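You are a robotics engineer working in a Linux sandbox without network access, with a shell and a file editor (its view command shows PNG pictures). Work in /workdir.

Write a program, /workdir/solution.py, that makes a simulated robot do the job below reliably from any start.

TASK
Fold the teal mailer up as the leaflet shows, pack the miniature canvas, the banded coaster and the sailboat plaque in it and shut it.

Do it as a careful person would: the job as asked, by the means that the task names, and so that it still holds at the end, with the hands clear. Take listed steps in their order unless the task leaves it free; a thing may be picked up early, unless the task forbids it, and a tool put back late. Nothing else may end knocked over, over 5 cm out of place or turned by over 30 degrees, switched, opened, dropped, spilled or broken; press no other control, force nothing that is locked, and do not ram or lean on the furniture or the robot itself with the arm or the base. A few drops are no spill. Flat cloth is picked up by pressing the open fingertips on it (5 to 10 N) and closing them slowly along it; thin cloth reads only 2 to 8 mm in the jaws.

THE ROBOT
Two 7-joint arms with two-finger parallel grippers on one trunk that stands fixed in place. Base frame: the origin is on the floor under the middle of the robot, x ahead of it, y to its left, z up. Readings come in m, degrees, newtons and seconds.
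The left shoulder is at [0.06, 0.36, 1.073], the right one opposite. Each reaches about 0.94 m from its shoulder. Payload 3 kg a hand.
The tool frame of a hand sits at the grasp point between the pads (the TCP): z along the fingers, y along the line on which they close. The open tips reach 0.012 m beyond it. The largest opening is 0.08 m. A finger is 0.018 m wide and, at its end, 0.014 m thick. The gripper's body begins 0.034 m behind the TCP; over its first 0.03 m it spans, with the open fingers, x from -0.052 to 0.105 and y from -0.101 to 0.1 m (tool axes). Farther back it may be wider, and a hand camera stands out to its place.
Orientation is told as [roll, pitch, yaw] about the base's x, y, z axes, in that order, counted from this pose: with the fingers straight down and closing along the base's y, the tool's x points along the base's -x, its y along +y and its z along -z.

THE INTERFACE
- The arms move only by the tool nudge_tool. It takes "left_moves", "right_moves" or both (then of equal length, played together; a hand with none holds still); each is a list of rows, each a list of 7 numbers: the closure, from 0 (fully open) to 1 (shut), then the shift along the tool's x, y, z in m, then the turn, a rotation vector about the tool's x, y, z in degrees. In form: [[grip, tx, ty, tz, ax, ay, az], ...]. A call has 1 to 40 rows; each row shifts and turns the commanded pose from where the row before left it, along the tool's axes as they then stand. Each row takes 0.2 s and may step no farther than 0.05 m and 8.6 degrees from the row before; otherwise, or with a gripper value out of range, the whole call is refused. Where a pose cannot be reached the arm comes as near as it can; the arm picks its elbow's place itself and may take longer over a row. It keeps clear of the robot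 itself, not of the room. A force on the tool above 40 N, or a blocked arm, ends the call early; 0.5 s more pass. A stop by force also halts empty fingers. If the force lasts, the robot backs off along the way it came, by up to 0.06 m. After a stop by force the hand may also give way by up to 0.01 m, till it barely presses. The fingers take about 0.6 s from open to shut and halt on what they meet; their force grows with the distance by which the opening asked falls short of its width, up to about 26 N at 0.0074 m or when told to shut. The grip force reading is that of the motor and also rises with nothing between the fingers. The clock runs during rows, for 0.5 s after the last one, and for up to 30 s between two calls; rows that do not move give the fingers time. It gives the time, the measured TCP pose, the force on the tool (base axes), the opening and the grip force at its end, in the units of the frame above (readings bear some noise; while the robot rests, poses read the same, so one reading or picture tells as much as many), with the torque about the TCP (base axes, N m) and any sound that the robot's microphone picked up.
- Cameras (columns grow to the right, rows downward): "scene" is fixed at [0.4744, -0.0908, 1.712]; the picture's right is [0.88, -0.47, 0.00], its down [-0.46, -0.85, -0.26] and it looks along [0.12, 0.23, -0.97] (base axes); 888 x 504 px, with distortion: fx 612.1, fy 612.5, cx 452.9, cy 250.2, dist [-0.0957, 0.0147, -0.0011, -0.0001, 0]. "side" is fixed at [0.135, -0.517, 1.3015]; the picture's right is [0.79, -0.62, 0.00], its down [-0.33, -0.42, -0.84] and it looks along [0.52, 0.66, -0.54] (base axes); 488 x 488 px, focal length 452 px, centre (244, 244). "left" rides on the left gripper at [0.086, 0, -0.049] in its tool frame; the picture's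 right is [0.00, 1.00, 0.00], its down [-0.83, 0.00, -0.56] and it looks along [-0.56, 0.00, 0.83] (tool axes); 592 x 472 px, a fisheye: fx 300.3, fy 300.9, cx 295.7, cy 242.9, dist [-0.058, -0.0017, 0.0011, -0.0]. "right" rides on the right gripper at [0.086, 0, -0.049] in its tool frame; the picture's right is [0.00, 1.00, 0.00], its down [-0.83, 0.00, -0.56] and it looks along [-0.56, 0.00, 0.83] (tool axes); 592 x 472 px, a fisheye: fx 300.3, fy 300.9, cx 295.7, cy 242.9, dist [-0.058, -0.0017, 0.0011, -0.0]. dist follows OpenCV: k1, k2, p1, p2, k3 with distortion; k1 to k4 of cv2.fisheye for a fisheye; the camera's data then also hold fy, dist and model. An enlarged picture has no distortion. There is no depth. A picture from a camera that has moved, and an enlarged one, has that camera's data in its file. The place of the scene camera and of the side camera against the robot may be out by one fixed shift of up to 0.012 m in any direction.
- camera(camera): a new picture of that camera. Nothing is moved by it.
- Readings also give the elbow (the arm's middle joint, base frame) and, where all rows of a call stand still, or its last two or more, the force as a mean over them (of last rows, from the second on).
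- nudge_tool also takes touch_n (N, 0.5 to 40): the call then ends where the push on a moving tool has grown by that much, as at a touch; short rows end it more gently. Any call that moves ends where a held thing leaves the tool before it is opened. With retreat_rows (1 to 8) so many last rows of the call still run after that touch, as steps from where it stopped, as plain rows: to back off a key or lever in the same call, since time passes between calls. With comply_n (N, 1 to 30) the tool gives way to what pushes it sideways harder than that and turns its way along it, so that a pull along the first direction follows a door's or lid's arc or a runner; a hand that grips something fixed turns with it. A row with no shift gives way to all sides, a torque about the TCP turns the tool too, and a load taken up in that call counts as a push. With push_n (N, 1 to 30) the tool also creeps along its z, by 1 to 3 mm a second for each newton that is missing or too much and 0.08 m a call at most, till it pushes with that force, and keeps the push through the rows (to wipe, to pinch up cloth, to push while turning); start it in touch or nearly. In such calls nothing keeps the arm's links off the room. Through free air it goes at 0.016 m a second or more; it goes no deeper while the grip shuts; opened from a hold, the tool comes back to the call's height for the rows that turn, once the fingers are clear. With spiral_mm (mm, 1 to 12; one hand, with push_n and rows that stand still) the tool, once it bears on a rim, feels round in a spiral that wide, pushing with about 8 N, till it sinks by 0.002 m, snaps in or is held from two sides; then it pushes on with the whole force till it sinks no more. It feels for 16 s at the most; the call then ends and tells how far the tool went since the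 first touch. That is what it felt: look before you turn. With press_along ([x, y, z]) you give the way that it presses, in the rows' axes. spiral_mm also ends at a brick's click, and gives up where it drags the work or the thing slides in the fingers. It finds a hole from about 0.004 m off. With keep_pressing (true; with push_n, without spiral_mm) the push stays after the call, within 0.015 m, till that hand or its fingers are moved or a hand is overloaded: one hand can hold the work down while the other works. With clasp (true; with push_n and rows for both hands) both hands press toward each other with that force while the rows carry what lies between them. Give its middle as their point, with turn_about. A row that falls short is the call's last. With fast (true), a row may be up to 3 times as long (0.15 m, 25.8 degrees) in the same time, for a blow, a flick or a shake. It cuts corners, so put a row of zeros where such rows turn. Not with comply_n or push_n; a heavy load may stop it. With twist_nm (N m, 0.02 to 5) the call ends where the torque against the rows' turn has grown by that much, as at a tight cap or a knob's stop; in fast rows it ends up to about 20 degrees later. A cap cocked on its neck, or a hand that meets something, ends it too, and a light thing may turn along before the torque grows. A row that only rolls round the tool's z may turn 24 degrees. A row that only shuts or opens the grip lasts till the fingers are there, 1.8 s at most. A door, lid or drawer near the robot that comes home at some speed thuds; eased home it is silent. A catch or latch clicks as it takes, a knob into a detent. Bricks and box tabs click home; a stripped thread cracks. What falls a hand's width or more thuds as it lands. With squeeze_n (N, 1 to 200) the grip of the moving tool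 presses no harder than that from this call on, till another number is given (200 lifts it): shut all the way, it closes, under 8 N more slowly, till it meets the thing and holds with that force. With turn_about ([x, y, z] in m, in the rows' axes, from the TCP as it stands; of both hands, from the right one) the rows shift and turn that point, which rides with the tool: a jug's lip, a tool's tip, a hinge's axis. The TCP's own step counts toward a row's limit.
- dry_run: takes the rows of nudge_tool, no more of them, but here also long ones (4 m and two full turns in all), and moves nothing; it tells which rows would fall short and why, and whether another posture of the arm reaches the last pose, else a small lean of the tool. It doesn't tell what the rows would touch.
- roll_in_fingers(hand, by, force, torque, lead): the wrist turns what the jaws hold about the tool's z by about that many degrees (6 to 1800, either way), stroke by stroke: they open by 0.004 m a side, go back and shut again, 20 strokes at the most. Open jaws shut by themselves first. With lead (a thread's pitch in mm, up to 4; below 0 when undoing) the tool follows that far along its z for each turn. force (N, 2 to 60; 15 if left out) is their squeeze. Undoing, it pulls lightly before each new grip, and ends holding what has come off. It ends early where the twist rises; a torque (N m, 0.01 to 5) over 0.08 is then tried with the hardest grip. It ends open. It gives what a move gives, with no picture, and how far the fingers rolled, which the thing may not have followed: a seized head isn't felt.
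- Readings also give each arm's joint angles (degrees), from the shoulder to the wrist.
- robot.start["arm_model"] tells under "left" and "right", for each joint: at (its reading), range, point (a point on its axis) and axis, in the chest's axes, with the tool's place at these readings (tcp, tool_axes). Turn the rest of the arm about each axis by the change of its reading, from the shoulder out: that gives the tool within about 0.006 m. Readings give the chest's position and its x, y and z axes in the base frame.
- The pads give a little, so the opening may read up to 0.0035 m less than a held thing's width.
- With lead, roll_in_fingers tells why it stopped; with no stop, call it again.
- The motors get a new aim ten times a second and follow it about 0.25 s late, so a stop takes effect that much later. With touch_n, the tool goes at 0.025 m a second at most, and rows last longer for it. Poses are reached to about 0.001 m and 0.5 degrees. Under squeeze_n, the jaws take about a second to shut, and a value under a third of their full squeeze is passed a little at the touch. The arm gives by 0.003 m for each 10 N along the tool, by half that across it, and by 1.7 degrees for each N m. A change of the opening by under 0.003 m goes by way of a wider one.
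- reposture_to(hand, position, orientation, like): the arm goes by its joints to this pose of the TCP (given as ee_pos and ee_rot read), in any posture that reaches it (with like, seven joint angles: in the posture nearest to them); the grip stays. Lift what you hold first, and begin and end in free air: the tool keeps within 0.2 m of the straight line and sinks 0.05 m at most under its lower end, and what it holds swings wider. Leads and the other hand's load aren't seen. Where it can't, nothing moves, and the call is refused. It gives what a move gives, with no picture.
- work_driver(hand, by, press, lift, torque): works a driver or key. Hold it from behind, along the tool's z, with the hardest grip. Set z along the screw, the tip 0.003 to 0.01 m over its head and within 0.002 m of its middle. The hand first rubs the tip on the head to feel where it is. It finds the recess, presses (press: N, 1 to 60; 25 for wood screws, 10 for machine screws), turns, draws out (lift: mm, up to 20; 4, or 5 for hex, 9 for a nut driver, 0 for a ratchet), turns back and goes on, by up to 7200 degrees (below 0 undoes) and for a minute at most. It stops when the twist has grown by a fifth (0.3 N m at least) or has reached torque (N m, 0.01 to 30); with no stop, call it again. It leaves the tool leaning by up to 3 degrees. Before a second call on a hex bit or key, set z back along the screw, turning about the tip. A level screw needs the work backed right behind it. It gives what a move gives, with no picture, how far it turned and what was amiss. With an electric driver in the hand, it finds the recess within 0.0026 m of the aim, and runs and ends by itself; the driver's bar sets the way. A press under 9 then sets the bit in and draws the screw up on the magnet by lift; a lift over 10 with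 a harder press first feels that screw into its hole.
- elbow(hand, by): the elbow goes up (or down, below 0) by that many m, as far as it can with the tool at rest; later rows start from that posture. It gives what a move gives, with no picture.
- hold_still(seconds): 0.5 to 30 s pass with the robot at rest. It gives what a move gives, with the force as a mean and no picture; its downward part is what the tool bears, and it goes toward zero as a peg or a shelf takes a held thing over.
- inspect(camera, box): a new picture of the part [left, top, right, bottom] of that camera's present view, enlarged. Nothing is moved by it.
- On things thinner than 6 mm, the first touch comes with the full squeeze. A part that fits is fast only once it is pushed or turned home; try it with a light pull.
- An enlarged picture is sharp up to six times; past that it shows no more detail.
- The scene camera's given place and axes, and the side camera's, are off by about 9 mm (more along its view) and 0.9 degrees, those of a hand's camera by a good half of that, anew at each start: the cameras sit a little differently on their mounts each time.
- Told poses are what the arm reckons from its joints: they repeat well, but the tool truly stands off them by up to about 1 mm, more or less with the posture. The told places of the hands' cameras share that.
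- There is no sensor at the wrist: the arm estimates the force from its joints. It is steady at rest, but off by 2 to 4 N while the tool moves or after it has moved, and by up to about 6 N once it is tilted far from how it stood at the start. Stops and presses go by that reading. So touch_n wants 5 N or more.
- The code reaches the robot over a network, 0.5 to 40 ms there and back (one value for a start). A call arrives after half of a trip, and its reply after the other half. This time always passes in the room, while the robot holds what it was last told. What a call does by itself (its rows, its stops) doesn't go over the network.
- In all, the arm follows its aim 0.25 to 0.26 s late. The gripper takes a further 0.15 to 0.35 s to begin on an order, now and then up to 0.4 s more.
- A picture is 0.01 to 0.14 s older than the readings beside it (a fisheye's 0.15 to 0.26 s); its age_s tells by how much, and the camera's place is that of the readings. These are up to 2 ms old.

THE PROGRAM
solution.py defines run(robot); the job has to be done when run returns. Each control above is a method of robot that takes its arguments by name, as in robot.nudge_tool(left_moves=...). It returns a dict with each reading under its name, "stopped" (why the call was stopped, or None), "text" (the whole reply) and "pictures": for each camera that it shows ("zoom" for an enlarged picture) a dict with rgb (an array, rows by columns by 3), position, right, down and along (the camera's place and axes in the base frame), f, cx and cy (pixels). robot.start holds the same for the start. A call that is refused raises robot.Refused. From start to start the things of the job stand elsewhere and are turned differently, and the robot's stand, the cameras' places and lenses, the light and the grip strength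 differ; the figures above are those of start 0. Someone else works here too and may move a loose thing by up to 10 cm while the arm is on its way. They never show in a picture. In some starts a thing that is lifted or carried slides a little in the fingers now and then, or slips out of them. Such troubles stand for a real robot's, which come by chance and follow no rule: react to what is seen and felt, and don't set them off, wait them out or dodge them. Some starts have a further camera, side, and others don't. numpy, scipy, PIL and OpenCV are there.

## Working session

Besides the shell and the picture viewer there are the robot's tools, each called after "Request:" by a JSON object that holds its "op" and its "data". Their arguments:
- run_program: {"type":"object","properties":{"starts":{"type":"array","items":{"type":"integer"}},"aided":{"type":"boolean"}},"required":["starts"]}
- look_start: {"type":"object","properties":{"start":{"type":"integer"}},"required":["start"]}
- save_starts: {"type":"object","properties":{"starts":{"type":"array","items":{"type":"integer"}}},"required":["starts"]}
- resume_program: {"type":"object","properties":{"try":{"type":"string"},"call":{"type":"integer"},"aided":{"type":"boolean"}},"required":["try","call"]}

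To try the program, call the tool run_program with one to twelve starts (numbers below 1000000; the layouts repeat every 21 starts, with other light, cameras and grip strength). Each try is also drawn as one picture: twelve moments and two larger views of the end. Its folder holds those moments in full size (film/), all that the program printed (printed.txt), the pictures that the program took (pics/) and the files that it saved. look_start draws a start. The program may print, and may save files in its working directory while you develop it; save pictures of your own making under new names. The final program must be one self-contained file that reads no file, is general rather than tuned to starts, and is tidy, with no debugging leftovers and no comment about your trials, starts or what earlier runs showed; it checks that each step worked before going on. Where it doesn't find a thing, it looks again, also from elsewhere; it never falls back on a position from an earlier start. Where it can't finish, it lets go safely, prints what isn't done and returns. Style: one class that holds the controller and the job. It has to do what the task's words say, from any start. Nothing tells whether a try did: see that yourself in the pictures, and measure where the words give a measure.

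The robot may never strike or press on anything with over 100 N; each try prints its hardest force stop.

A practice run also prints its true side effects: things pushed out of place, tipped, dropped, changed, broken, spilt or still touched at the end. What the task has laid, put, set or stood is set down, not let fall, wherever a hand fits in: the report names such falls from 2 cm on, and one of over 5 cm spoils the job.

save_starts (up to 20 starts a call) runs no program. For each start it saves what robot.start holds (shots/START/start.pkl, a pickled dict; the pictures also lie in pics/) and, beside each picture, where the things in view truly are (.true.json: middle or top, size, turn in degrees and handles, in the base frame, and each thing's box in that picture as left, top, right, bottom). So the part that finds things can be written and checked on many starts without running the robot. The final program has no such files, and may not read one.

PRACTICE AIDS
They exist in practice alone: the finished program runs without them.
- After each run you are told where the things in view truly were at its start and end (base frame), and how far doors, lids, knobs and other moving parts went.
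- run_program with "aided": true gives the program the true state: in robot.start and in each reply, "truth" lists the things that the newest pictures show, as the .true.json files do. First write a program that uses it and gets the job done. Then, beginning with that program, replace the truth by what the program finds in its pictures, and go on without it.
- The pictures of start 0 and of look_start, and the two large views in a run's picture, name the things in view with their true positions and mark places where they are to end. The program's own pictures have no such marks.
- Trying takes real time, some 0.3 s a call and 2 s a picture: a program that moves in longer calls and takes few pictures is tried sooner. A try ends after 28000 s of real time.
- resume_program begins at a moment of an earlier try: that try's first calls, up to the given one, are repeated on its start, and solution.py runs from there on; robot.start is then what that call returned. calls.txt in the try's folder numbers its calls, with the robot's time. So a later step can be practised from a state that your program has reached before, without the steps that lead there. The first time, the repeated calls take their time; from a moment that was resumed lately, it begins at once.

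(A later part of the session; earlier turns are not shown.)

```bash
cd /workdir; wc -l src/*; cat src/j_pack.py
```

```text
  149 src/a_head.py
  188 src/b_motion.py
  169 src/c_sight.py
  113 src/d_table.py
  161 src/e_plan.py
   89 src/f_things.py
   86 src/g_blank.py
  186 src/h_walls.py
  158 src/i_sides.py
  115 src/j_pack.py
  124 src/k_lid.py
   62 src/z_run.py
 1600 total

    # ------------------------------------------------------------------ packing

    def shift_tray(self, place):
        k = 1
        self.rest(-k)
        self.travel(k, self.wall_grip(k, 0, 50, 115), 150)
        self.take_wall(k)
        self.slide_by_wall(k, place)
        self.let_go_wall(k)
        self.look([k], {'front': (88,)})

    def make_room(self):
        """Slides the tray away from the things on the table if the hand could not get at one of them."""
        grips = [self.grip_pose(name, place, 0) for name, place in self.things.items()]
        hands = np.vstack([self.spread(BODY, grip, grip[3]) for grip in grips])
        arms = np.vstack([self.spread(FOREARM, grip, self.bearing(-1, grip)) for grip in grips])

        def cramp(places):
            off_tray = abs(hands - places[..., None, :] - (8, 0)) - (68, 131)
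            off_lid = np.maximum(abs(arms - places[..., None, :] - (78, 0)) - (22, 110), 0)
            return (np.maximum(15 - off_tray.max(-1).min(-1), 0)
                    + np.maximum(75 - np.linalg.norm(off_lid, axis=-1).min(-1), 0))

        if cramp(self.place()[:2]) > 5:
            self.shift_tray(self.best_place(
                lambda p: 20 * cramp(p) + self.crowding(TRAY, p, 0) + self.overhang(TRAY, p, 0, 0)
                + 40 * self.stretch(-1, p + (10, 60)) + 40 * np.maximum(430 - p[..., 0], 0), self.place()))
            self.rest(1)

    def check_tray(self):
        """Makes sure that the tray still stands where it was measured; if not, the left hand goes to look."""
        state, place = self.state, self.place()
        if self.measure(['left', 'right', 'scene'], drift=8) and np.linalg.norm(self.place() - place) < 6:
            self.state = state
        else:
            self.look([1], drift=20)
            self.rest(1)

    def in_tray(self, name):
        """Where a thing lies on the tray's floor, as the right hand's camera sees it; None if it does not."""
        for x, y in ((-5, 0), (10, -30), (10, 30)):
            self.move({-1: self.pose((x, y, 125), 0, (-8, 0), 80)})
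            place = self.find_thing(name, self.snap('right'), self.world((0, 0, 0)), 70, CARD, TEAL)
            if place is not None and (abs(self.local((*place[:2], TABLE))[:2]) < (50, 80)).all():
                return self.local((*place[:2], TABLE))[:2]
        return None

    def stow(self, name):
        """Carries the held thing low round the tray and sets it in. The hand leans so that its body clears the walls."""
        (x, y), width = SPOTS[name], THINGS[name][GRIP_TURN[name] == 0]
        k, here = np.sign(y), self.where(-1)
        start = self.local(here[:3])
        way = [self.pose((-20, -190, 29), 0)]
        if start[0] > -20:
            aside = self.over(self.world((start[0], min(start[1], -255), 0)), 29, here[3], gap=0)
            way = [aside, self.pose((-20, -255, 29), 0)] + way
        if not self.carry(name, way):
            return False
        self.check_tray()
        if name == 'plaque':   # it has the least room, so a slide in the fingers counts
            held = self.find_thing(name, self.snap('right'), self.where(-1), 20, 26)
            if held is not None:
                x -= np.clip(self.local((*held[:2], TABLE))[0] + 17, -8, 12)

        def spot(height, lean=12, inward=0, gap=0):
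            return self.pose((x, y - inward * k, height), 0, (0, -lean * k), gap, (0, 0, TIP + 3))

        way = [self.pose((-20, -160, 72), 0), self.pose((min(x, 0), y, 72), 0)]
        if not (self.carry(name, way) and self.carry(name, [spot(60, 6, 3), spot(30, 12, 3)], 60)):
            return False
        self.set_down(name, spot(3.5 + width / 2 * np.sin(np.radians(12))), width + 8)
        self.move({-1: [spot(30, 12, 4, width + 8), spot(75, 6, 6, width + 8)]})
        return True

    def push_coaster(self, place):
        """Pushes the coaster to the back wall, which the hand's body keeps it from being set down at."""
        def behind(x, height):
            return self.pose((x, place[1], height), 0, (0, 12))

        x = max(place[0] - 42, -42)
        self.move({-1: [behind(x, 85), behind(x, 40), behind(x, 12)]}, 100)
        self.move({-1: behind(-11, 12)}, 40)
        self.move({-1: [behind(-18, 14), behind(-18, 85)]})

    def pack(self, name):
        for _ in range(4):
            self.make_room()
            if not self.pick(name):
                continue
            if not self.stow(name):
                self.things[name][:2] = self.where(-1)[:2]
                self.stay(-1, 0.8, 60)
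                self.lift(-1, 100)
                if abs(self.local(self.where(-1)[:3])[1]) > 170:
                    continue
            place = self.in_tray(name)
            if place is not None:
                if name == 'coaster' and place[0] < 21:
                    self.push_coaster(place)
                del self.things[name]
                return
        raise RuntimeError(f'the {name} could not be packed')

    def pack_all(self):
        self.rest(1, -1)
        pictures = self.snap('scene')
        for name, last in self.things.items():
            place = self.find_thing(name, pictures, last)
            self.things[name] = last if place is None else place
        for name in [name for name in THINGS if name in self.things]:
            self.pack(name)
            if not self.measure(['right', 'scene'], drift=3):
                self.look([1, -1], drift=20, height=220)
                self.rest(1)
```

```bash
cd /workdir; ls runs/126_start102 | head; cat runs/126_start102/printed.txt | tail -20; sed -n 380,480p runs/126_start102/calls.txt | cut -c1-150
```

```text
calls.txt
film
film.png
pics
printed.txt
solution.py
Trying again: a pose was out of reach.
Trying again: the hand did not get over the coaster.
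Stopped: stopped in row 3 (right hand): the force on the tool passed its limit at 49 N (the readings are from after the stop); the commanded pose is now the measured one. Not done: pack the things, place the tray, shut the lid.
380 576.2 s nudge_tool
381 577.5 s nudge_tool
382 578.2 s nudge_tool
383 581.8 s nudge_tool
384 583.5 s nudge_tool
385 584.8 s nudge_tool
386 585.8 s hold_still
387 585.9 s camera
388 585.9 s camera
389 589.0 s nudge_tool
390 592.9 s nudge_tool
391 593.9 s hold_still
392 593.9 s camera
393 597.7 s nudge_tool
394 598.8 s hold_still
395 598.8 s camera
396 598.9 s camera
397 598.9 s camera
398 602.9 s nudge_tool
399 604.0 s hold_still
400 604.0 s camera
401 605.4 s nudge_tool
402 606.5 s hold_still
403 606.5 s camera
404 610.6 s nudge_tool
405 611.7 s hold_still
406 611.7 s camera
407 611.8 s camera
408 611.8 s camera
409 615.5 s nudge_tool
410 616.6 s hold_still
411 616.6 s camera
412 617.8 s nudge_tool
413 618.8 s hold_still
414 618.9 s camera
415 619.6 s nudge_tool
416 621.7 s nudge_tool
417 623.1 s nudge_tool
418 623.8 s nudge_tool
419 624.8 s nudge_tool
420 629.4 s nudge_tool
421 632.5 s nudge_tool
422 634.4 s nudge_tool
423 635.6 s nudge_tool
424 636.4 s nudge_tool
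425 638.9 s nudge_tool
426 640.6 s nudge_tool
427 642.5 s nudge_tool
428 643.5 s hold_still
429 643.6 s camera
430 643.6 s camera
431 646.0 s nudge_tool
432 650.2 s nudge_tool
433 651.3 s hold_still
434 651.3 s camera
435 654.9 s nudge_tool
436 655.9 s hold_still
437 656.0 s camera
438 656.0 s camera
439 656.1 s camera
440 659.8 s nudge_tool
441 660.8 s hold_still
442 660.8 s camera
443 662.0 s nudge_tool
444 663.0 s hold_still
445 663.1 s camera
446 663.9 s nudge_tool
447 665.1 s nudge_tool
448 666.4 s nudge_tool
449 667.2 s nudge_tool
450 668.1 s nudge_tool
451 671.8 s nudge_tool
452 675.7 s nudge_tool
453 676.8 s nudge_tool
454 678.1 s nudge_tool
455 678.9 s nudge_tool
456 680.4 s nudge_tool
457 682.1 s nudge_tool
458 684.0 s nudge_tool
459 685.1 s hold_still
460 685.1 s camera
461 685.2 s camera
462 687.7 s nudge_tool
463 691.4 s nudge_tool
464 692.4 s hold_still
465 692.4 s camera
466 693.6 s nudge_tool
467 694.7 s hold_still
468 694.7 s camera
469 699.0 s nudge_tool
470 700.1 s hold_still
471 700.1 s camera
472 700.2 s camera
473 700.2 s camera
474 704.5 s nudge_tool
475 705.5 s hold_still
476 705.5 s camera
477 706.9 s nudge_tool
478 707.9 s hold_still
479 708.0 s camera
480 708.7 s nudge_tool
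```

```bash
cd /workdir; ls runs/126_start102/pics | grep png | awk -F_ '$1>=415' | tr '\n' ' '; cat src/f_things.py; cat mont.py
```

```text
422_left.png 423_scene.png 427_right.png 430_scene.png 431_right.png 432_left.png 435_right.png 438_right.png 441_scene.png 442_right.png 443_left.png 446_right.png 449_right.png 464_left.png 465_scene.png 469_right.png 472_scene.png 473_right.png 474_left.png 477_right.png 480_right.png 495_left.png 496_scene.png 500_right.png 503_right.png 506_scene.png 507_right.png 508_left.png 511_right.png 514_right.png 529_left.png 530_scene.png 534_right.png 537_right.png 
    # ------------------------------------------------------------------ the things

    def search_thing(self, name):
        """Looks for a thing all over the table: with the scene camera, then from several places."""
        self.rest(1, -1)
        place = self.find_thing(name, self.snap('scene', 'right', 'left'))
        for spot in ((420, -120), (600, -120), (560, 120), (420, 200)):
            if place is None:
                self.travel(-1, self.over(spot, 280, 0), 280)
                place = self.find_thing(name, self.snap('right'))
        if place is None:
            raise RuntimeError(f'the {name} was not found')
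        self.things[name] = place

    def grip_pose(self, name, place, height):
        """The right hand's pose over a thing, turned so that its fingers are clear of the other things."""
        width = THINGS[name][GRIP_TURN[name] == 0]
        gap = min(width + 18, 80)
        yaws = np.arange(-60, 91, 15) if name == 'coaster' else [wrap(place[2] + GRIP_TURN[name] - 20, 180) + 20]

        def cost(yaw):
            fingers = self.spread(mirrored([(-9, gap / 2 + 14), (9, gap / 2 + 14), (0, gap / 2)]), place, yaw)
            apart = min([self.thing_distance(other, at, fingers).min() for other, at in self.things.items()
                         if other != name] + [self.hand_room(place, yaw), 15])
            return abs(yaw) - 20 * apart

        return self.over(place, height, min(yaws, key=cost), gap=gap)

    def approach(self, name):
        """Brings the right hand just over a thing, following it if it has been moved."""
        self.travel(-1, self.grip_pose(name, self.things[name], 110), 240)
        for _ in range(6):
            last, place = self.things[name], self.find_thing(name, self.snap('right'), self.things[name])
            if place is None:
                self.search_thing(name)
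                self.travel(-1, self.grip_pose(name, self.things[name], 110), 240)
                continue
            self.things[name] = place
            if np.linalg.norm((place - last)[:2]) < 5 and self.where(-1)[2] < TABLE + 70:
                return
            self.move({-1: self.grip_pose(name, place, 34)})
        raise RuntimeError(f'the hand did not get over the {name}')

    def holds(self, name):
        return abs(self.reading(-1, 'opening') * 1000 + 1 - THINGS[name][GRIP_TURN[name] == 0]) < 4.5

    def pick(self, name):
        """Takes a thing from the table. Returns whether the fingers hold it."""
        self.approach(name)
        pose = self.grip_pose(name, self.things[name], 3)
        self.move({-1: self.raised(pose, 24)})
        if not self.move({-1: pose}, 14, touch_n=9):
            self.move({-1: self.opened(pose, 0)})
            if self.holds(name) and self.carry(name, [self.opened(self.raised(pose, 26), 0)]):
                return True
        self.stay(-1, 0.8, pose[6])
        self.lift(-1, 60)
        return False

    def carry(self, name, way, speed=140, **options):
        """Moves the hand that holds a thing. Returns whether it still holds it."""
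        try:
            self.move({-1: way}, speed, carrying=True, **options)
        except Blocked as error:
            if 'left the tool' not in str(error):
                raise
            return False
        return self.holds(name)

    def set_down(self, name, pose, gap):
        """Lowers the held thing to pose, or till it bears, and lets go. Returns whether it was held till then."""
        held = self.carry(name, [self.raised(pose, 12)], 60) and self.carry(name, [self.raised(pose, -2)], 8, touch_n=6)
        self.stay(-1, 0.8, gap)
        return held

    def park(self, name, apart):
        """Sets a thing down off the mailer's way."""
        self.rest(1)
        for _ in range(4):
            if self.pick(name):
                place, here = self.parking(name, apart), self.where(-1)
                goal = self.over(place, 3, wrap(place[2] + GRIP_TURN[name] - 20, 180) + 20, gap=0)
                gap = self.grip_pose(name, place, 0)[6]
                if self.carry(name, [self.raised(goal, here[2] - goal[2])]) and self.set_down(name, goal, gap):
                    self.things[name] = place
                    return self.lift(-1, 60)
                self.things[name][:2] = self.where(-1)[:2]
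        raise RuntimeError(f'the {name} could not be moved out of the way')
import sys,cv2,numpy as np
ims=[cv2.imread(f) for f in sys.argv[1:]]; h=400
ims=[cv2.resize(i,(int(i.shape[1]*h/i.shape[0]),h)) for i in ims]
rows=[np.hstack(ims[i:i+3]) for i in range(0,len(ims),3)]; w=max(r.shape[1] for r in rows)
cv2.imwrite('/workdir/v/a.png',np.vstack([np.pad(r,((0,0),(0,w-r.shape[1]),(0,0))) for r in rows]))
```

```bash
cd /workdir; P=runs/126_start102/pics; python3 mont.py $P/423_scene.png $P/465_scene.png $P/496_scene.png $P/500_right.png $P/503_right.png $P/506_scene.png $P/511_right.png $P/530_scene.png $P/537_right.png; sed -n 480,560p runs/126_start102/calls.txt | awk '{printf "%s:%s:%s ",$1,$2,substr($4,1,4)}'
```

```text
480:708.7:nudg 481:711.0:nudg 482:712.3:nudg 483:713.0:nudg 484:714.0:nudg 485:718.4:nudg 486:722.5:nudg 487:723.6:nudg 488:724.9:nudg 489:725.6:nudg 490:729.1:nudg 491:730.9:nudg 492:732.2:nudg 493:733.2:hold 494:733.2:came 495:733.3:came 496:736.4:nudg 497:740.5:nudg 498:741.5:hold 499:741.5:came 500:743.1:nudg 501:744.1:hold 502:744.2:came 503:745.3:nudg 504:747.6:nudg 505:748.3:nudg 506:749.1:nudg 507:751.0:nudg 508:751.7:nudg 509:753.1:nudg 510:757.4:nudg 
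```

View /workdir/v/a.png

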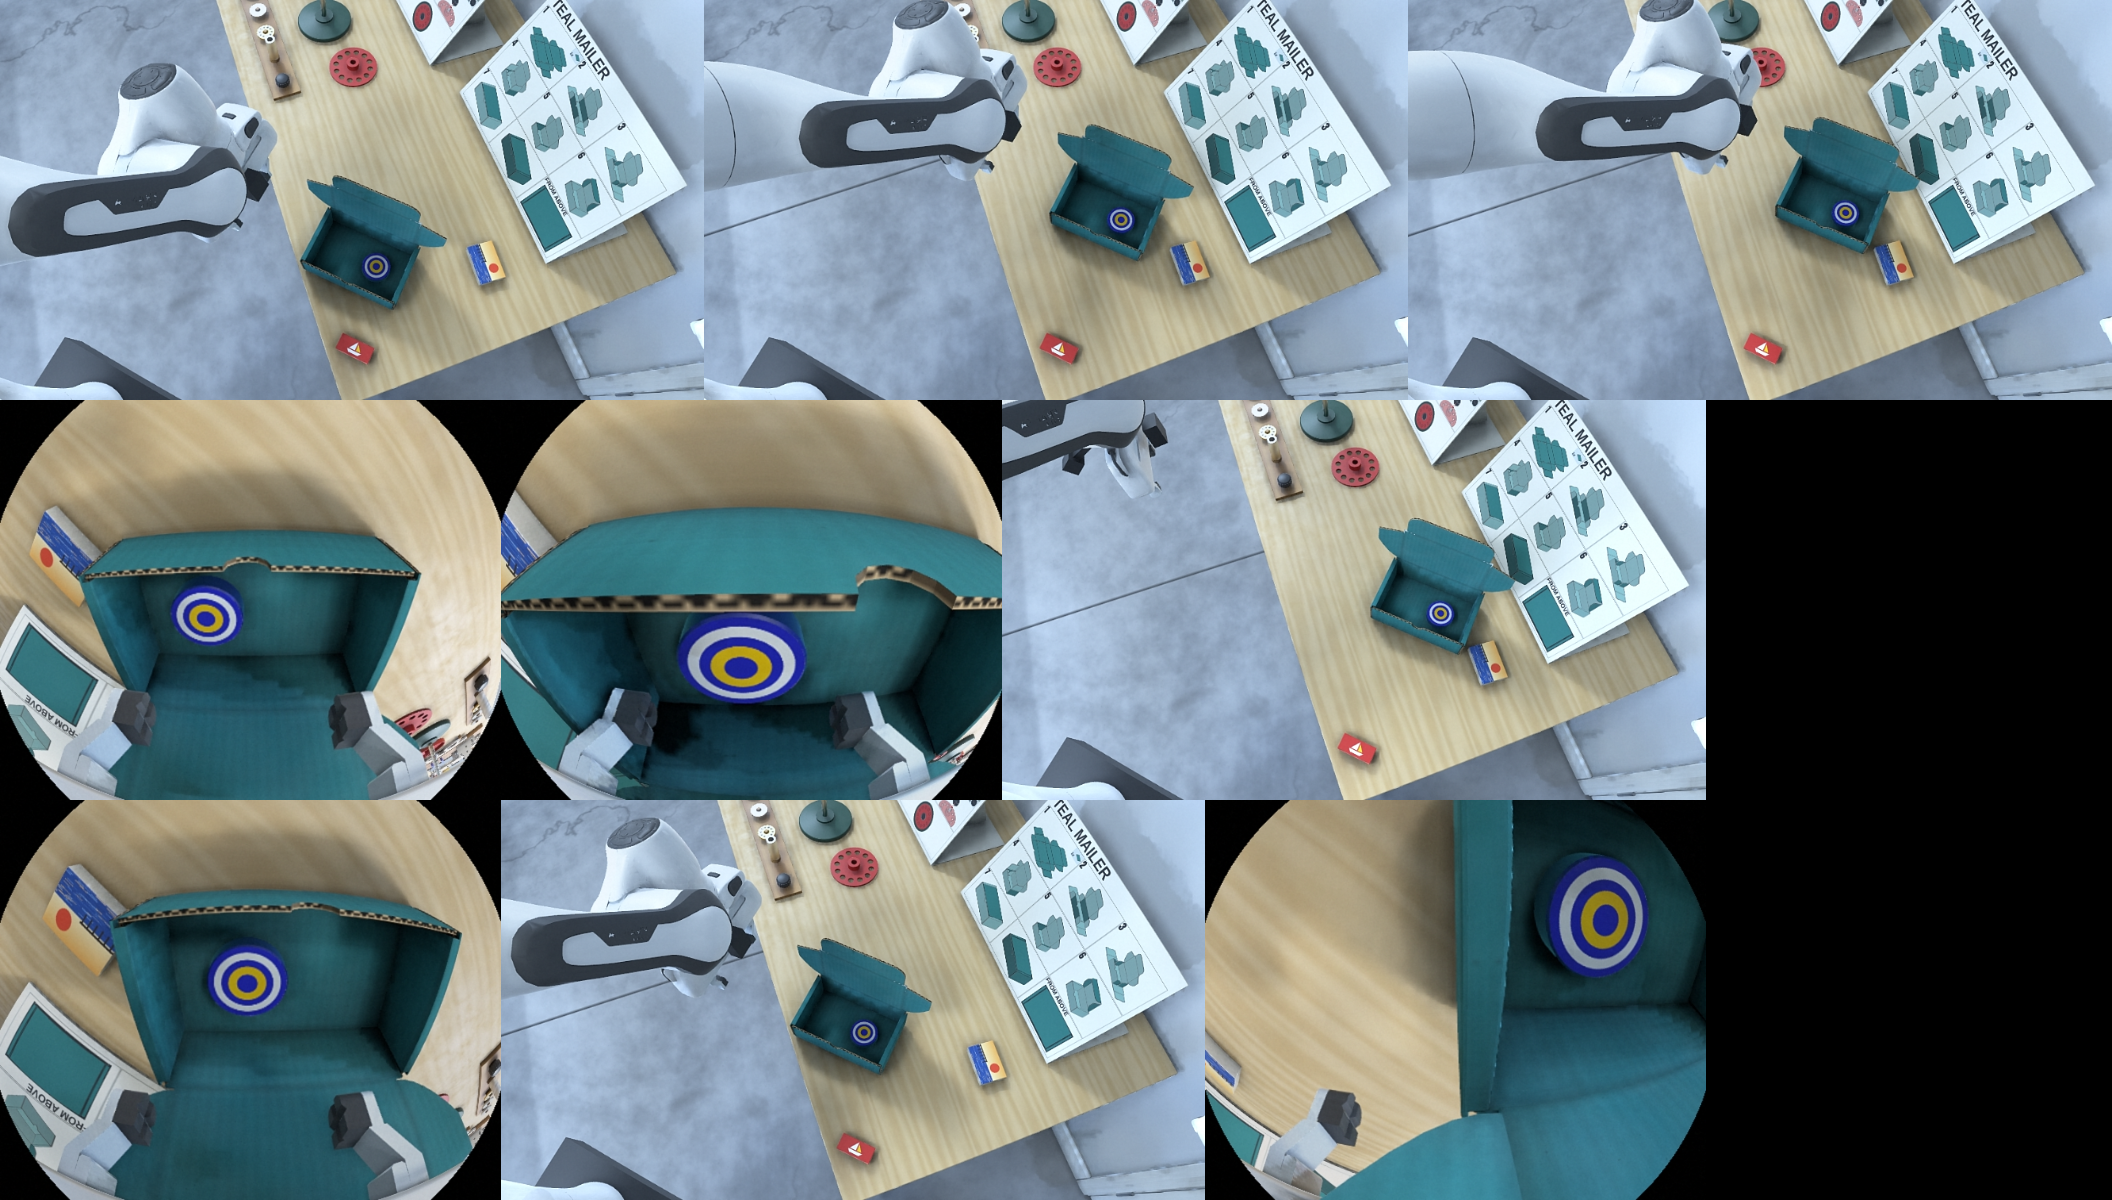

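```bash
cd /workdir; sed -n 345,388p runs/126_start102/calls.txt | awk '{printf "%s:%s:%s ",$1,$2,substr($4,1,4)}'; ls runs/126_start102/pics | grep png | awk -F_ '$1>=370 && $1<425' | tr '\n' ' '; cat src/e_plan.py src/z_run.py
```

```text
345:531.0:came 346:531.0:came 347:535.1:nudg 348:536.1:hold 349:536.1:came 350:537.3:nudg 351:538.4:hold 352:538.4:came 353:542.4:nudg 354:543.4:hold 355:543.5:came 356:543.5:came 357:543.6:came 358:547.6:nudg 359:548.6:hold 360:548.7:came 361:550.0:nudg 362:551.5:nudg 363:552.3:nudg 364:553.0:nudg 365:554.8:nudg 366:555.5:nudg 367:556.8:nudg 368:557.8:nudg 369:561.1:nudg 370:563.9:nudg 371:564.9:hold 372:564.9:came 373:565.0:came 374:565.0:came 375:567.9:nudg 376:570.5:nudg 377:571.5:hold 378:571.5:came 379:575.0:nudg 380:576.2:nudg 381:577.5:nudg 382:578.2:nudg 383:581.8:nudg 384:583.5:nudg 385:584.8:nudg 386:585.8:hold 387:585.9:came 388:585.9:came 370_left.png 373_right.png 376_right.png 379_scene.png 380_right.png 381_left.png 384_right.png 387_right.png 390_scene.png 391_right.png 392_left.png 395_right.png 407_left.png 408_right.png 409_scene.png 413_scene.png 422_left.png 423_scene.png     # ------------------------------------------------------------------ planning

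    @staticmethod
    def grid():
        return np.stack(np.meshgrid(np.arange(300, 801, 10.0), np.arange(-350, 351, 10.0)), -1)

    @staticmethod
    def spread(points, places, yaw):
        """Points of the mailer's frame for each of the mailer's places."""
        return places[..., None, :2] + np.array(points, float)[:, :2] @ spin(yaw)[:2, :2].T

    def room_at(self, points):
        return ndimage.map_coordinates(self.room, np.moveaxis(self.cells(points), -1, 0)[::-1], order=0, mode='nearest')

    def crowding(self, outline, places, yaw, margin=20):
        """Cost of the mailer's places: high where its outline nears a fixture, lower where it nears a thing."""
        points = self.spread(np.vstack([outline, outline[::3] * 0.7, outline[::6] * 0.4]), places, yaw)
        cost = 40 * np.maximum(margin - self.room_at(points).min(-1), 0) + 20 * (self.room_at(points) == 0).sum(-1)
        for name, place in self.things.items():
            cost += 7 * np.maximum(16 - self.thing_distance(name, place, points).min(-1), 0)
        return cost

    def overhang(self, points, places, yaw, margin):
        return 40 * np.maximum(margin - self.support(self.spread(points, places, yaw)).min(-1), 0)

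    def stretch(self, k, points):
        """How far points are outside the zone in which hand k works well."""
        distance = np.linalg.norm(points - SHOULDER[k], axis=-1)
        return np.max([0 * distance, distance - REACH, 345 - distance, 340 - points[..., 0], -k * points[..., 1] - 260], 0)

    def best_place(self, cost, ideal, yaw=0):
        places = self.grid()
        x, y = places.reshape(-1, 2)[np.argmin(cost(places) + np.linalg.norm(places - ideal[:2], axis=-1))]
        return vec(x, y, yaw)

    def plan_places(self):
        """Where the mailer is to lie: over the edge for the front wall, then for the back wall, then for the rest."""
        holds = mirrored([(-60, 95), (-55, 190), (55, 190)])
        hands = mirrored([(-30, 250), (30, 250), (110, 200), (180, 140), (180, 50)])
        self.bench = self.best_place(
            lambda p: self.crowding(WALLED, p, 0) + self.overhang(holds, p, 0, 12) + 2 * np.maximum(530 - p[..., 0], 0)
            + 40 * np.maximum(10 - self.room_at(self.spread(hands, p, 0)).min(-1), 0),
            vec(560, 80))
        options = []
        for normal, offset in self.edges:
            yaw = np.degrees(np.arctan2(normal[1], normal[0]))
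            if abs(yaw) < 60:
                lead = 1 if yaw < -20 else -1
                places = normal * (offset + 114.5 - OVERHANG) + np.arange(-900, 900, 10)[:, None] * unit(yaw + 90)
                cost = (self.crowding(FLAT, places, yaw) + self.overhang(mirrored([(0, 100), (140, 100)]), places, yaw, 12)
                        + 40 * self.stretch(-lead, self.spread([(94, -140 * lead)], places, yaw)[:, 0])
                        + 0.5 * np.linalg.norm(places - self.bench[:2], axis=1)
                        + np.linalg.norm(places - self.place()[:2], axis=1) + 2 * abs(wrap(yaw - self.state['yaw'])))
                options.append((cost.min(), lead, *places[cost.argmin()], yaw))
        if not options:
            raise RuntimeError('no table edge faces the robot')
        _, self.lead, *brink = min(options)
        self.brink, yaw = vec(*brink), brink[2]

        def pinning(places):
            pin, swing = np.moveaxis(self.spread([(215, -130 * self.lead), (160, 100 * self.lead)], places, yaw), -2, 0)
            return (self.crowding(FLAT, places, yaw) + self.overhang(mirrored([(-20, 50), (196, 110)]), places, yaw, 12)
                    + 40 * (self.stretch(-self.lead, pin) + self.stretch(self.lead, swing))
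                    + 20 * np.maximum(5 - self.hand_room(pin, yaw + 180), 0))

        self.pinned = self.best_place(pinning, self.brink, yaw)

    def place(self):
        return vec(self.state['x'], self.state['y'], self.state['yaw'])

    def slide_path(self, goal):
        """The cheapest way for the flat blank from where it lies to goal, as places at most 5 degrees apart."""
        start, places, options = self.place(), self.grid(), []
        short = wrap(goal[2] - start[2])
        steps = np.linalg.norm(np.mgrid[-2:3, -2:3], axis=0) * 10
        for turning in [short] + [short - 360 * np.sign(short)] * int(abs(short) > 100):
            yaws = start[2] + np.r_[np.zeros(3), np.linspace(0, turning, int(abs(turning) / 5) + 2), np.full(3, turning)]
            totals = [5 * np.linalg.norm(places - start[:2], axis=-1)]
            for yaw in yaws:
                cost = 0.25 * self.crowding(FLAT[::2], places, yaw) + self.overhang([(0, 0), (60, 0)], places, yaw, 60) / 10
                totals.append(ndimage.grey_erosion(totals[-1], structure=-steps**2 / 15, mode='nearest') + cost + 10)
            final = totals[-1] + 5 * np.linalg.norm(places - goal[:2], axis=-1)
            path = [places.reshape(-1, 2)[final.argmin()]]
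            for total in totals[-2:0:-1]:
                apart = places - path[-1]
                cost = total + (apart**2).sum(-1) / 15 + 1e9 * (abs(apart).max(-1) > 21)
                path.append(places.reshape(-1, 2)[cost.argmin()])
            path = np.vstack([start[:2], path[::-1], goal[:2]])
            path[1:-1] = ndimage.uniform_filter1d(path, 3, axis=0)[1:-1]
            options.append((final.min(), np.c_[path, np.r_[yaws[0], yaws, yaws[-1]]]))
        return min(options, key=lambda option: option[0])[1]

    def swept(self, legs):
        """Map of the distance to the ground that the mailer covers on legs, given as (outline, places)."""
        mask = np.zeros(MAP_CELLS[::-1], np.uint8)
        for outline, places in legs:
            for a, b in zip(places, places[1:]):
                for place in np.linspace(a, b, int(np.linalg.norm((b - a) * (1, 1, 4)) / 10) + 2):
                    cv2.fillPoly(mask, [np.round(self.cells(self.spread(outline, place, place[2]))).astype(np.int32)], 1)
        return ndimage.distance_transform_edt(1 - mask) * CELL

    def hand_room(self, places, yaw):
        """The room round the body of a hand that points down."""
        return self.room_at(self.spread(BODY, places, yaw)).min(-1)

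    def behind_lid(self, places):
        """How far places lie where the mailer's lid, once upright, would be in the right arm's way."""
        return np.maximum(np.minimum(places[..., 1] + 30, places[..., 0] - self.bench[0] + 60), 0)

    def parking(self, name, apart):
        """A free place for a thing off the mailer's way; apart is the map from swept()."""
        places, options = self.grid(), []
        for yaw in range(-90, 90, 15):
            length, width, _ = THINGS[name]
            outline = outline_points(mirrored([(-length / 2, width / 2), (length / 2, width / 2)]), 12)
            points = self.spread(outline, places, yaw)
            gap = ndimage.map_coordinates(apart, np.moveaxis(self.cells(points), -1, 0)[::-1], order=0, mode='nearest')
            cost = (30 * np.maximum(20 - gap.min(-1), 0) + self.overhang(outline, places, yaw, 12)
                    + 40 * (self.stretch(-1, places) + self.behind_lid(places))
                    + 2 * np.maximum(270 - np.linalg.norm(places - self.bench[:2], axis=-1), 0)
                    + 20 * np.maximum(20 - self.hand_room(places, yaw + GRIP_TURN[name]), 0)
                    + 20 * np.maximum(70 - self.room_at(places), 0)
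                    + 0.3 * np.linalg.norm(places - self.things[name][:2], axis=-1)
                    + 0.3 * abs(wrap(yaw + GRIP_TURN[name], 180)))
            for other, place in self.things.items():
                if other != name:
                    cost += 60 * np.maximum(30 - self.thing_distance(other, place, points).min(-1), 0)
                    cost += 1e4 * (np.linalg.norm(places - place[:2], axis=-1) < 50)
            options.append((cost.min(), *places.reshape(-1, 2)[cost.argmin()], yaw))
        return vec(*min(options)[1:])

    def in_the_way(self):
        """The things that the mailer would meet on its way to the bench, and the map of that way."""
        apart = self.swept([(FLAT, self.slide_path(self.brink)), (FLAT, [self.brink, self.pinned]),
                            (WALLED, [self.pinned, self.bench])])
        covered = np.argwhere(apart == 0)[:, ::-1] * CELL + MAP_CORNER
        return [name for name, place in self.things.items()
                if self.thing_distance(name, place, covered).min() < 5 or self.behind_lid(place) > 15], apart

    def plan_stroke(self, path):
        """Hand and poses that slide the blank as far along path as one stroke can; a side wall gives the best hold."""
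        options = []
        for k, (x, y), heading in itertools.product(HAND, mirrored([(0, 122), (150, 45)]), range(-450, 451, 180)):
            poses, length = [], 0
            for place in path:
                yaw = place[2] + heading
                spot, *fingers = self.spread([(x, y), (x + 55, y), (x - 55, y)], place, place[2])
                if (self.stretch(k, spot) > 0 or self.support(np.array(fingers)).min() < 12 or length > STROKE
                        or not -190 < k * (yaw - self.bearing(k, spot)) < 80 or self.hand_room(spot, yaw) < 5):
                    break
                pose = self.over(spot, CARD, yaw, 16 * unit(yaw), 80, (-9, 0, TIP))
                length += np.linalg.norm((pose - poses[-1])[:4]) if poses else 0
                poses.append(pose)
            if len(poses) > 1:
                middle = np.mean(poses, 0)
                comfort = k * (middle[1] - 100) / 300 - abs(k * middle[3] + 50) / 200
                options.append((len(poses) / (1 + x / 50) + comfort, k, poses))
        if not options:
            raise RuntimeError('the blank lies out of reach')
        return max(options, key=lambda option: option[0])[1:]


    # ------------------------------------------------------------------ the job

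    def withdraw(self):
        """Sets down whatever is still held, lets go and takes both hands up."""
        for k in HAND:
            with contextlib.suppress(Blocked, self.robot.Refused):
                here = self.where(k)
                if self.gap[k] == 0 and self.reading(k, 'opening') > 0.04:
                    self.move({k: self.raised(here, TABLE + TIP - here[2])}, 15, touch_n=6)
                self.stay(k, 1, min(self.reading(k, 'opening') * 1000 + 20, 80), squeeze_n=200)
            with contextlib.suppress(Blocked, self.robot.Refused):
                self.lift(k, max(TABLE + 180 - self.where(k)[2], 10))
        with contextlib.suppress(Blocked, self.robot.Refused):
            self.rest(1, -1)

    def attempt(self, step, creases):
        """Does a step. After a failure it lets go, measures the creases worked on and takes the step up again."""
        for tries_left in (2, 1, 0):
            try:
                return step()
            except (RuntimeError, self.robot.Refused) as error:
                if not tries_left:
                    raise
                print(f'Trying again: {error}.')
            self.withdraw()
            if creases:
                self.look([1, -1], {name: (self.state.get(name, 0), 5, 30, 55, 85) for name in creases}, 15, 220)

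    def steps(self):
        """name: (what does it, the creases that it works on)."""
        def side(k):
            return lambda: self.fold_side(k), [(name, k) for name in ('outer', 'rim', 'inner')] + ['front', 'back']

        return {
            'slide the blank to the edge': (self.lay_out, []),
            'raise the front wall': (self.raise_front, ['front']),
            'raise the back wall': (self.raise_back, ['back', 'front', 'lid']),
            'set the front crease': (self.crease_front, ['front']),
            'fold the ears': (self.fold_ears, [(ear, k) for ear in ('front ear', 'back ear') for k in HAND]),
            'fold the right side': side(-1),
            'fold the left side': side(1),
            'pack the things': (self.pack_all, ['lid']),
            'place the tray': (self.place_tray, ['lid']),
            'shut the lid': (self.shut, ['lid', 'tuck', ('wing', 1), ('wing', -1)]),
        }

    def do(self):
        steps = self.steps()
        for number, (step, creases) in enumerate(steps.values()):
            try:
                self.attempt(step, creases)
            except (RuntimeError, self.robot.Refused) as error:
                print(f"Stopped: {error}. Not done: {', '.join(list(steps)[number:])}.")
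                break
        else:
            print('The mailer is folded, packed and shut.')
        self.withdraw()


def run(robot):
    MailerJob(robot).do()
```

```bash
cd /workdir; cat src/b_motion.py; cat probe.py
```

```text
class MailerJob:
    """The controller (motion, sight, planning) and the job. A step that fails raises RuntimeError."""

    def __init__(self, robot):
        self.robot = robot
        self.now = robot.start
        self.gap = {k: 80.0 for k in HAND}
        self.mounts = {name: np.zeros(6) for name in ('left', 'right', 'scene')}
        self.state = {'x': 0.0, 'y': 0.0, 'yaw': 0.0}   # the mailer's place, and each crease's angle
        self.things = {}                                # name: [x, y, yaw] on the table
        self.edges = []                                 # the table's edges: (inward normal, offset)
        self.room = None                                # map of the distance to the nearest fixed obstacle
        self.brink = self.pinned = self.bench = None    # the mailer's places, see plan_places
        self.lead = -1                                  # the hand that works the front wall
        self.clicked = False                            # whether tabs were heard going into their slots

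    # ------------------------------------------------------------------ poses

    @staticmethod
    def axes(pose):
        return turn([-pose[5], pose[4], 0]) @ spin(pose[3]) @ DOWN

    @staticmethod
    def posed(position, axes, yaw_near, gap):
        """The pose with these tool axes, its yaw unwrapped to near yaw_near."""
        up = -axes[:, 2]
        level = np.hypot(*up[:2])
        lean = up[:2] / max(level, 1e-9) * np.degrees(np.arctan2(level, up[2]))
        upright = turn([-lean[1], lean[0], 0]).T @ axes @ DOWN
        yaw = np.degrees(np.arctan2(upright[1, 0], upright[0, 0]))
        return vec(*position, yaw_near + wrap(yaw - yaw_near), *lean, gap)

    @staticmethod
    def raised(pose, height):
        return pose + vec(0, 0, height, 0, 0, 0, 0)

    @staticmethod
    def opened(pose, gap):
        return vec(*pose[:6], gap)

    @staticmethod
    def bearing(k, place):
        return np.degrees(np.arctan2(place[1] - SHOULDER[k][1], place[0] - SHOULDER[k][0]))

    @staticmethod
    def unfolded(k, pose):
        """The pose moved ahead as far as the arm needs in order not to fold up."""
        nearest = SHOULDER[k][0] + np.sqrt(max(385**2 - (pose[1] - SHOULDER[k][1])**2, 0))
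        return vec(max(pose[0], nearest, 360), *pose[1:])

    def reading(self, k, name):
        return np.array(self.now[f'{HAND[k]}_{name}'])

    def where(self, k):
        position = self.reading(k, 'ee_pos') * 1000
        axes = Rotation.from_euler('xyz', self.reading(k, 'ee_rot'), degrees=True).as_matrix() @ DOWN
        return self.posed(position, axes, self.bearing(k, position) + k * self.reading(k, 'joint angles')[6], self.gap[k])

    def world(self, point):
        return vec(self.state['x'], self.state['y'], TABLE) + spin(self.state['yaw']) @ vec(*point)

    def local(self, point):
        return spin(-self.state['yaw']) @ (vec(*point) - vec(self.state['x'], self.state['y'], TABLE))

    def over(self, place, height, yaw, lean=(0, 0), gap=80, point=(0, 0, TIP)):
        """The pose that puts this point of the tool at a height over a place on the table."""
        pose = vec(0, 0, 0, yaw, *lean, gap)
        pose[:3] = vec(*place[:2], TABLE + height) - self.axes(pose) @ point
        return pose

    def pose(self, at, yaw, lean=(0, 0), gap=0, point=(0, 0, TIP)):
        """The pose that puts this point of the tool at a point of the mailer's frame."""
        heading = self.state['yaw']
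        return self.over(self.world(at), at[2], yaw + heading, spin(heading)[:2, :2] @ lean, gap, point)

    def turned(self, pose, about, by):
        """The pose carried round a point of the mailer's frame by a rotation vector of that frame."""
        rotation, centre = turn(spin(self.state['yaw']) @ by), self.world(about)
        return self.posed(centre + rotation @ (pose[:3] - centre), rotation @ self.axes(pose), pose[3], pose[6])

    # ------------------------------------------------------------------ motion

    def rows(self, ways, speed, rate):
        """nudge_tool rows through the hands' waypoints, and the number of the waypoint that each heads for."""
        rows, heading = {k: [] for k in ways}, []
        last = {k: self.where(k) for k in ways}
        for i in range(max(map(len, ways.values()))):
            goal = {k: way[min(i, len(way) - 1)] for k, way in ways.items()}
            seconds = max(max(np.linalg.norm((goal[k] - last[k])[:3]) / speed,
                              np.linalg.norm((goal[k] - last[k])[3:6]) / rate) for k in ways)
            count = max(1, int(seconds / ROW + 0.999))
            for k in ways:
                poses = np.linspace(last[k], goal[k], count + 1)
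                for a, b in zip(poses, poses[1:]):
                    axes = self.axes(a)
                    row = (np.clip(1 - goal[k][6] / 80, 0, 1), *(axes.T @ (b - a)[:3] / 1000),
                           *Rotation.from_matrix(axes.T @ self.axes(b)).as_rotvec(degrees=True))
                    rows[k].append([float(value) for value in row])
            heading += [i] * count
            last = goal
        return rows, heading

    def move(self, ways, speed=180, rate=40, carrying=False, **options):
        """Moves hands, {k: pose or list of poses}, in step with each other. Returns whether a touch stopped them."""
        ways = {k: list(way) if np.ndim(way) == 2 else [way] for k, way in ways.items()}
        rows, heading = self.rows(ways, speed, rate)
        for first in range(0, len(heading), 40):
            self.now = self.robot.nudge_tool(**{f'{HAND[k]}_moves': rows[k][first:first + 40] for k in ways}, **options)
            self.clicked |= 'click' in self.now['text']
            stop = self.now['stopped'] or ''
            row = re.search(r'row (\d+)', self.now['text']) if stop else None
            reached = heading[min(first + (int(row[1]) if row else 40), len(heading)) - 1]
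            for k, way in ways.items():
                self.gap[k] = way[min(reached, len(way) - 1)][6]
            if 'left the tool' in stop and not carrying:
                rest = {k: way[min(reached, len(way) - 1):] for k, way in ways.items()}
                return self.move(rest, speed, rate, **options)
            if 'as much as was asked' in stop:
                return True
            if stop:
                raise Blocked(stop)
        if 'out of reach' in self.now['text'] and any(np.linalg.norm((self.where(k) - ways[k][-1])[:3]) > 8 for k in ways):
            raise Blocked('a pose was out of reach')
        return False

    def stay(self, k, seconds, gap=None, **options):
        pose = self.opened(self.where(k), self.gap[k] if gap is None else gap)
        self.move({k: [pose] * round(seconds / ROW)}, **options)

    def wait(self, seconds):
        self.now = self.robot.hold_still(seconds=seconds)

    def downward(self, k):
        return [float(value) for value in self.axes(self.where(k)).T @ vec(0, 0, -1)]

    def press(self, k, pose, force):
        """Sets the fingertips down at pose and leaves them pressing."""
        self.move({k: self.raised(pose, 5)}, 60)
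        self.move({k: self.raised(pose, -5)}, 5, touch_n=6)
        self.stay(k, 1.2, push_n=force, keep_pressing=True, press_along=self.downward(k))

    def lift(self, k, height):
        pose = self.where(k)
        with contextlib.suppress(Blocked):
            self.move({k: self.raised(pose, 8)}, 40)
        self.move({k: self.raised(pose, height)})

    def travel(self, k, goal, height=110):
        """Goes to goal by way of this height of the fingertips."""
        ends = [self.raised(pose, max(TABLE + TIP + height - pose[2], 0)) for pose in (self.where(k), goal)]
        self.move({k: ends + [goal]}, 220)

    def twisted(self, k, limit):
        return abs(self.reading(k, 'joint angles')[2]) > limit

    def untwist(self, k):
        """Brings the elbow back to the top, which keeps the arm off its joints' ends and off the other arm."""
        if self.twisted(k, 40):
            self.now = self.robot.elbow(hand=HAND[k], by=0.3)
        if self.twisted(k, 90):
            here = self.where(k)
            self.rest(k)
            self.travel(k, here, 250)

    def rest(self, *hands):
        """Takes hands up and aside, out of the scene camera's view, and sets their arms straight."""
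        for k in hands:
            goal = self.over((610, 460 * k), 280, -45 * k, (0, 10 * k))
            if np.linalg.norm((goal - self.where(k))[:6]) > 10:
                try:
                    self.move({k: [self.raised(self.where(k), max(TABLE + 265 - self.where(k)[2], 0)), goal]}, 220)
                except Blocked as error:
                    if 'reach' not in str(error):
                        raise
            if self.twisted(k, 30) or np.linalg.norm((goal - self.where(k))[:3]) > 20:
                orientation = Rotation.from_matrix(self.axes(goal) @ DOWN).as_euler('xyz', degrees=True)
                self.now = self.robot.reposture_to(hand=HAND[k], position=(goal[:3] / 1000).tolist(),
                                                   orientation=orientation.tolist(), like=[0, 6, -10, 118, 10, 60, -62])

    def holds_card(self, k):
        return 1.2 < self.reading(k, 'opening') * 1000 < 6

    def pinch(self, k, way):
        """Follows way with open fingers and shuts them at its end. Returns whether they hold card."""
        self.move({k: way})
        self.move({k: self.opened(way[-1], 0)})
        return self.holds_card(k)

import sys; sys.path.insert(0,'/workdir'); import dev
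from dev import np,vec,spin,TIP,HAND,NAME
def run(robot):
    s=dev.Dev(dev.Proxy(robot)); st=robot.start
    out=[l[:200] for l in st['text'].split('\n') if 'stop' in l or 'reach' in l or 'sound' in l]
    for c in ('left','right','scene'): s.robot.camera(camera=c)
    tr=s.truth(); s.state.update(tr)
    out.append(' '.join(f"{NAME.get(n,n)}={v:.0f}" for n,v in tr.items()))
    for k in HAND:
        p=s.where(k); out.append(f"{HAND[k]} {s.local(p[:3]+s.axes(p)@vec(0,0,TIP)).round()} {p[3:6].round()} F{s.reading(k,'wrist_force').round()} op{s.reading(k,'opening')*1000:.1f} q{s.reading(k,'joint angles').round()}")
    print('\n'.join(out))
```

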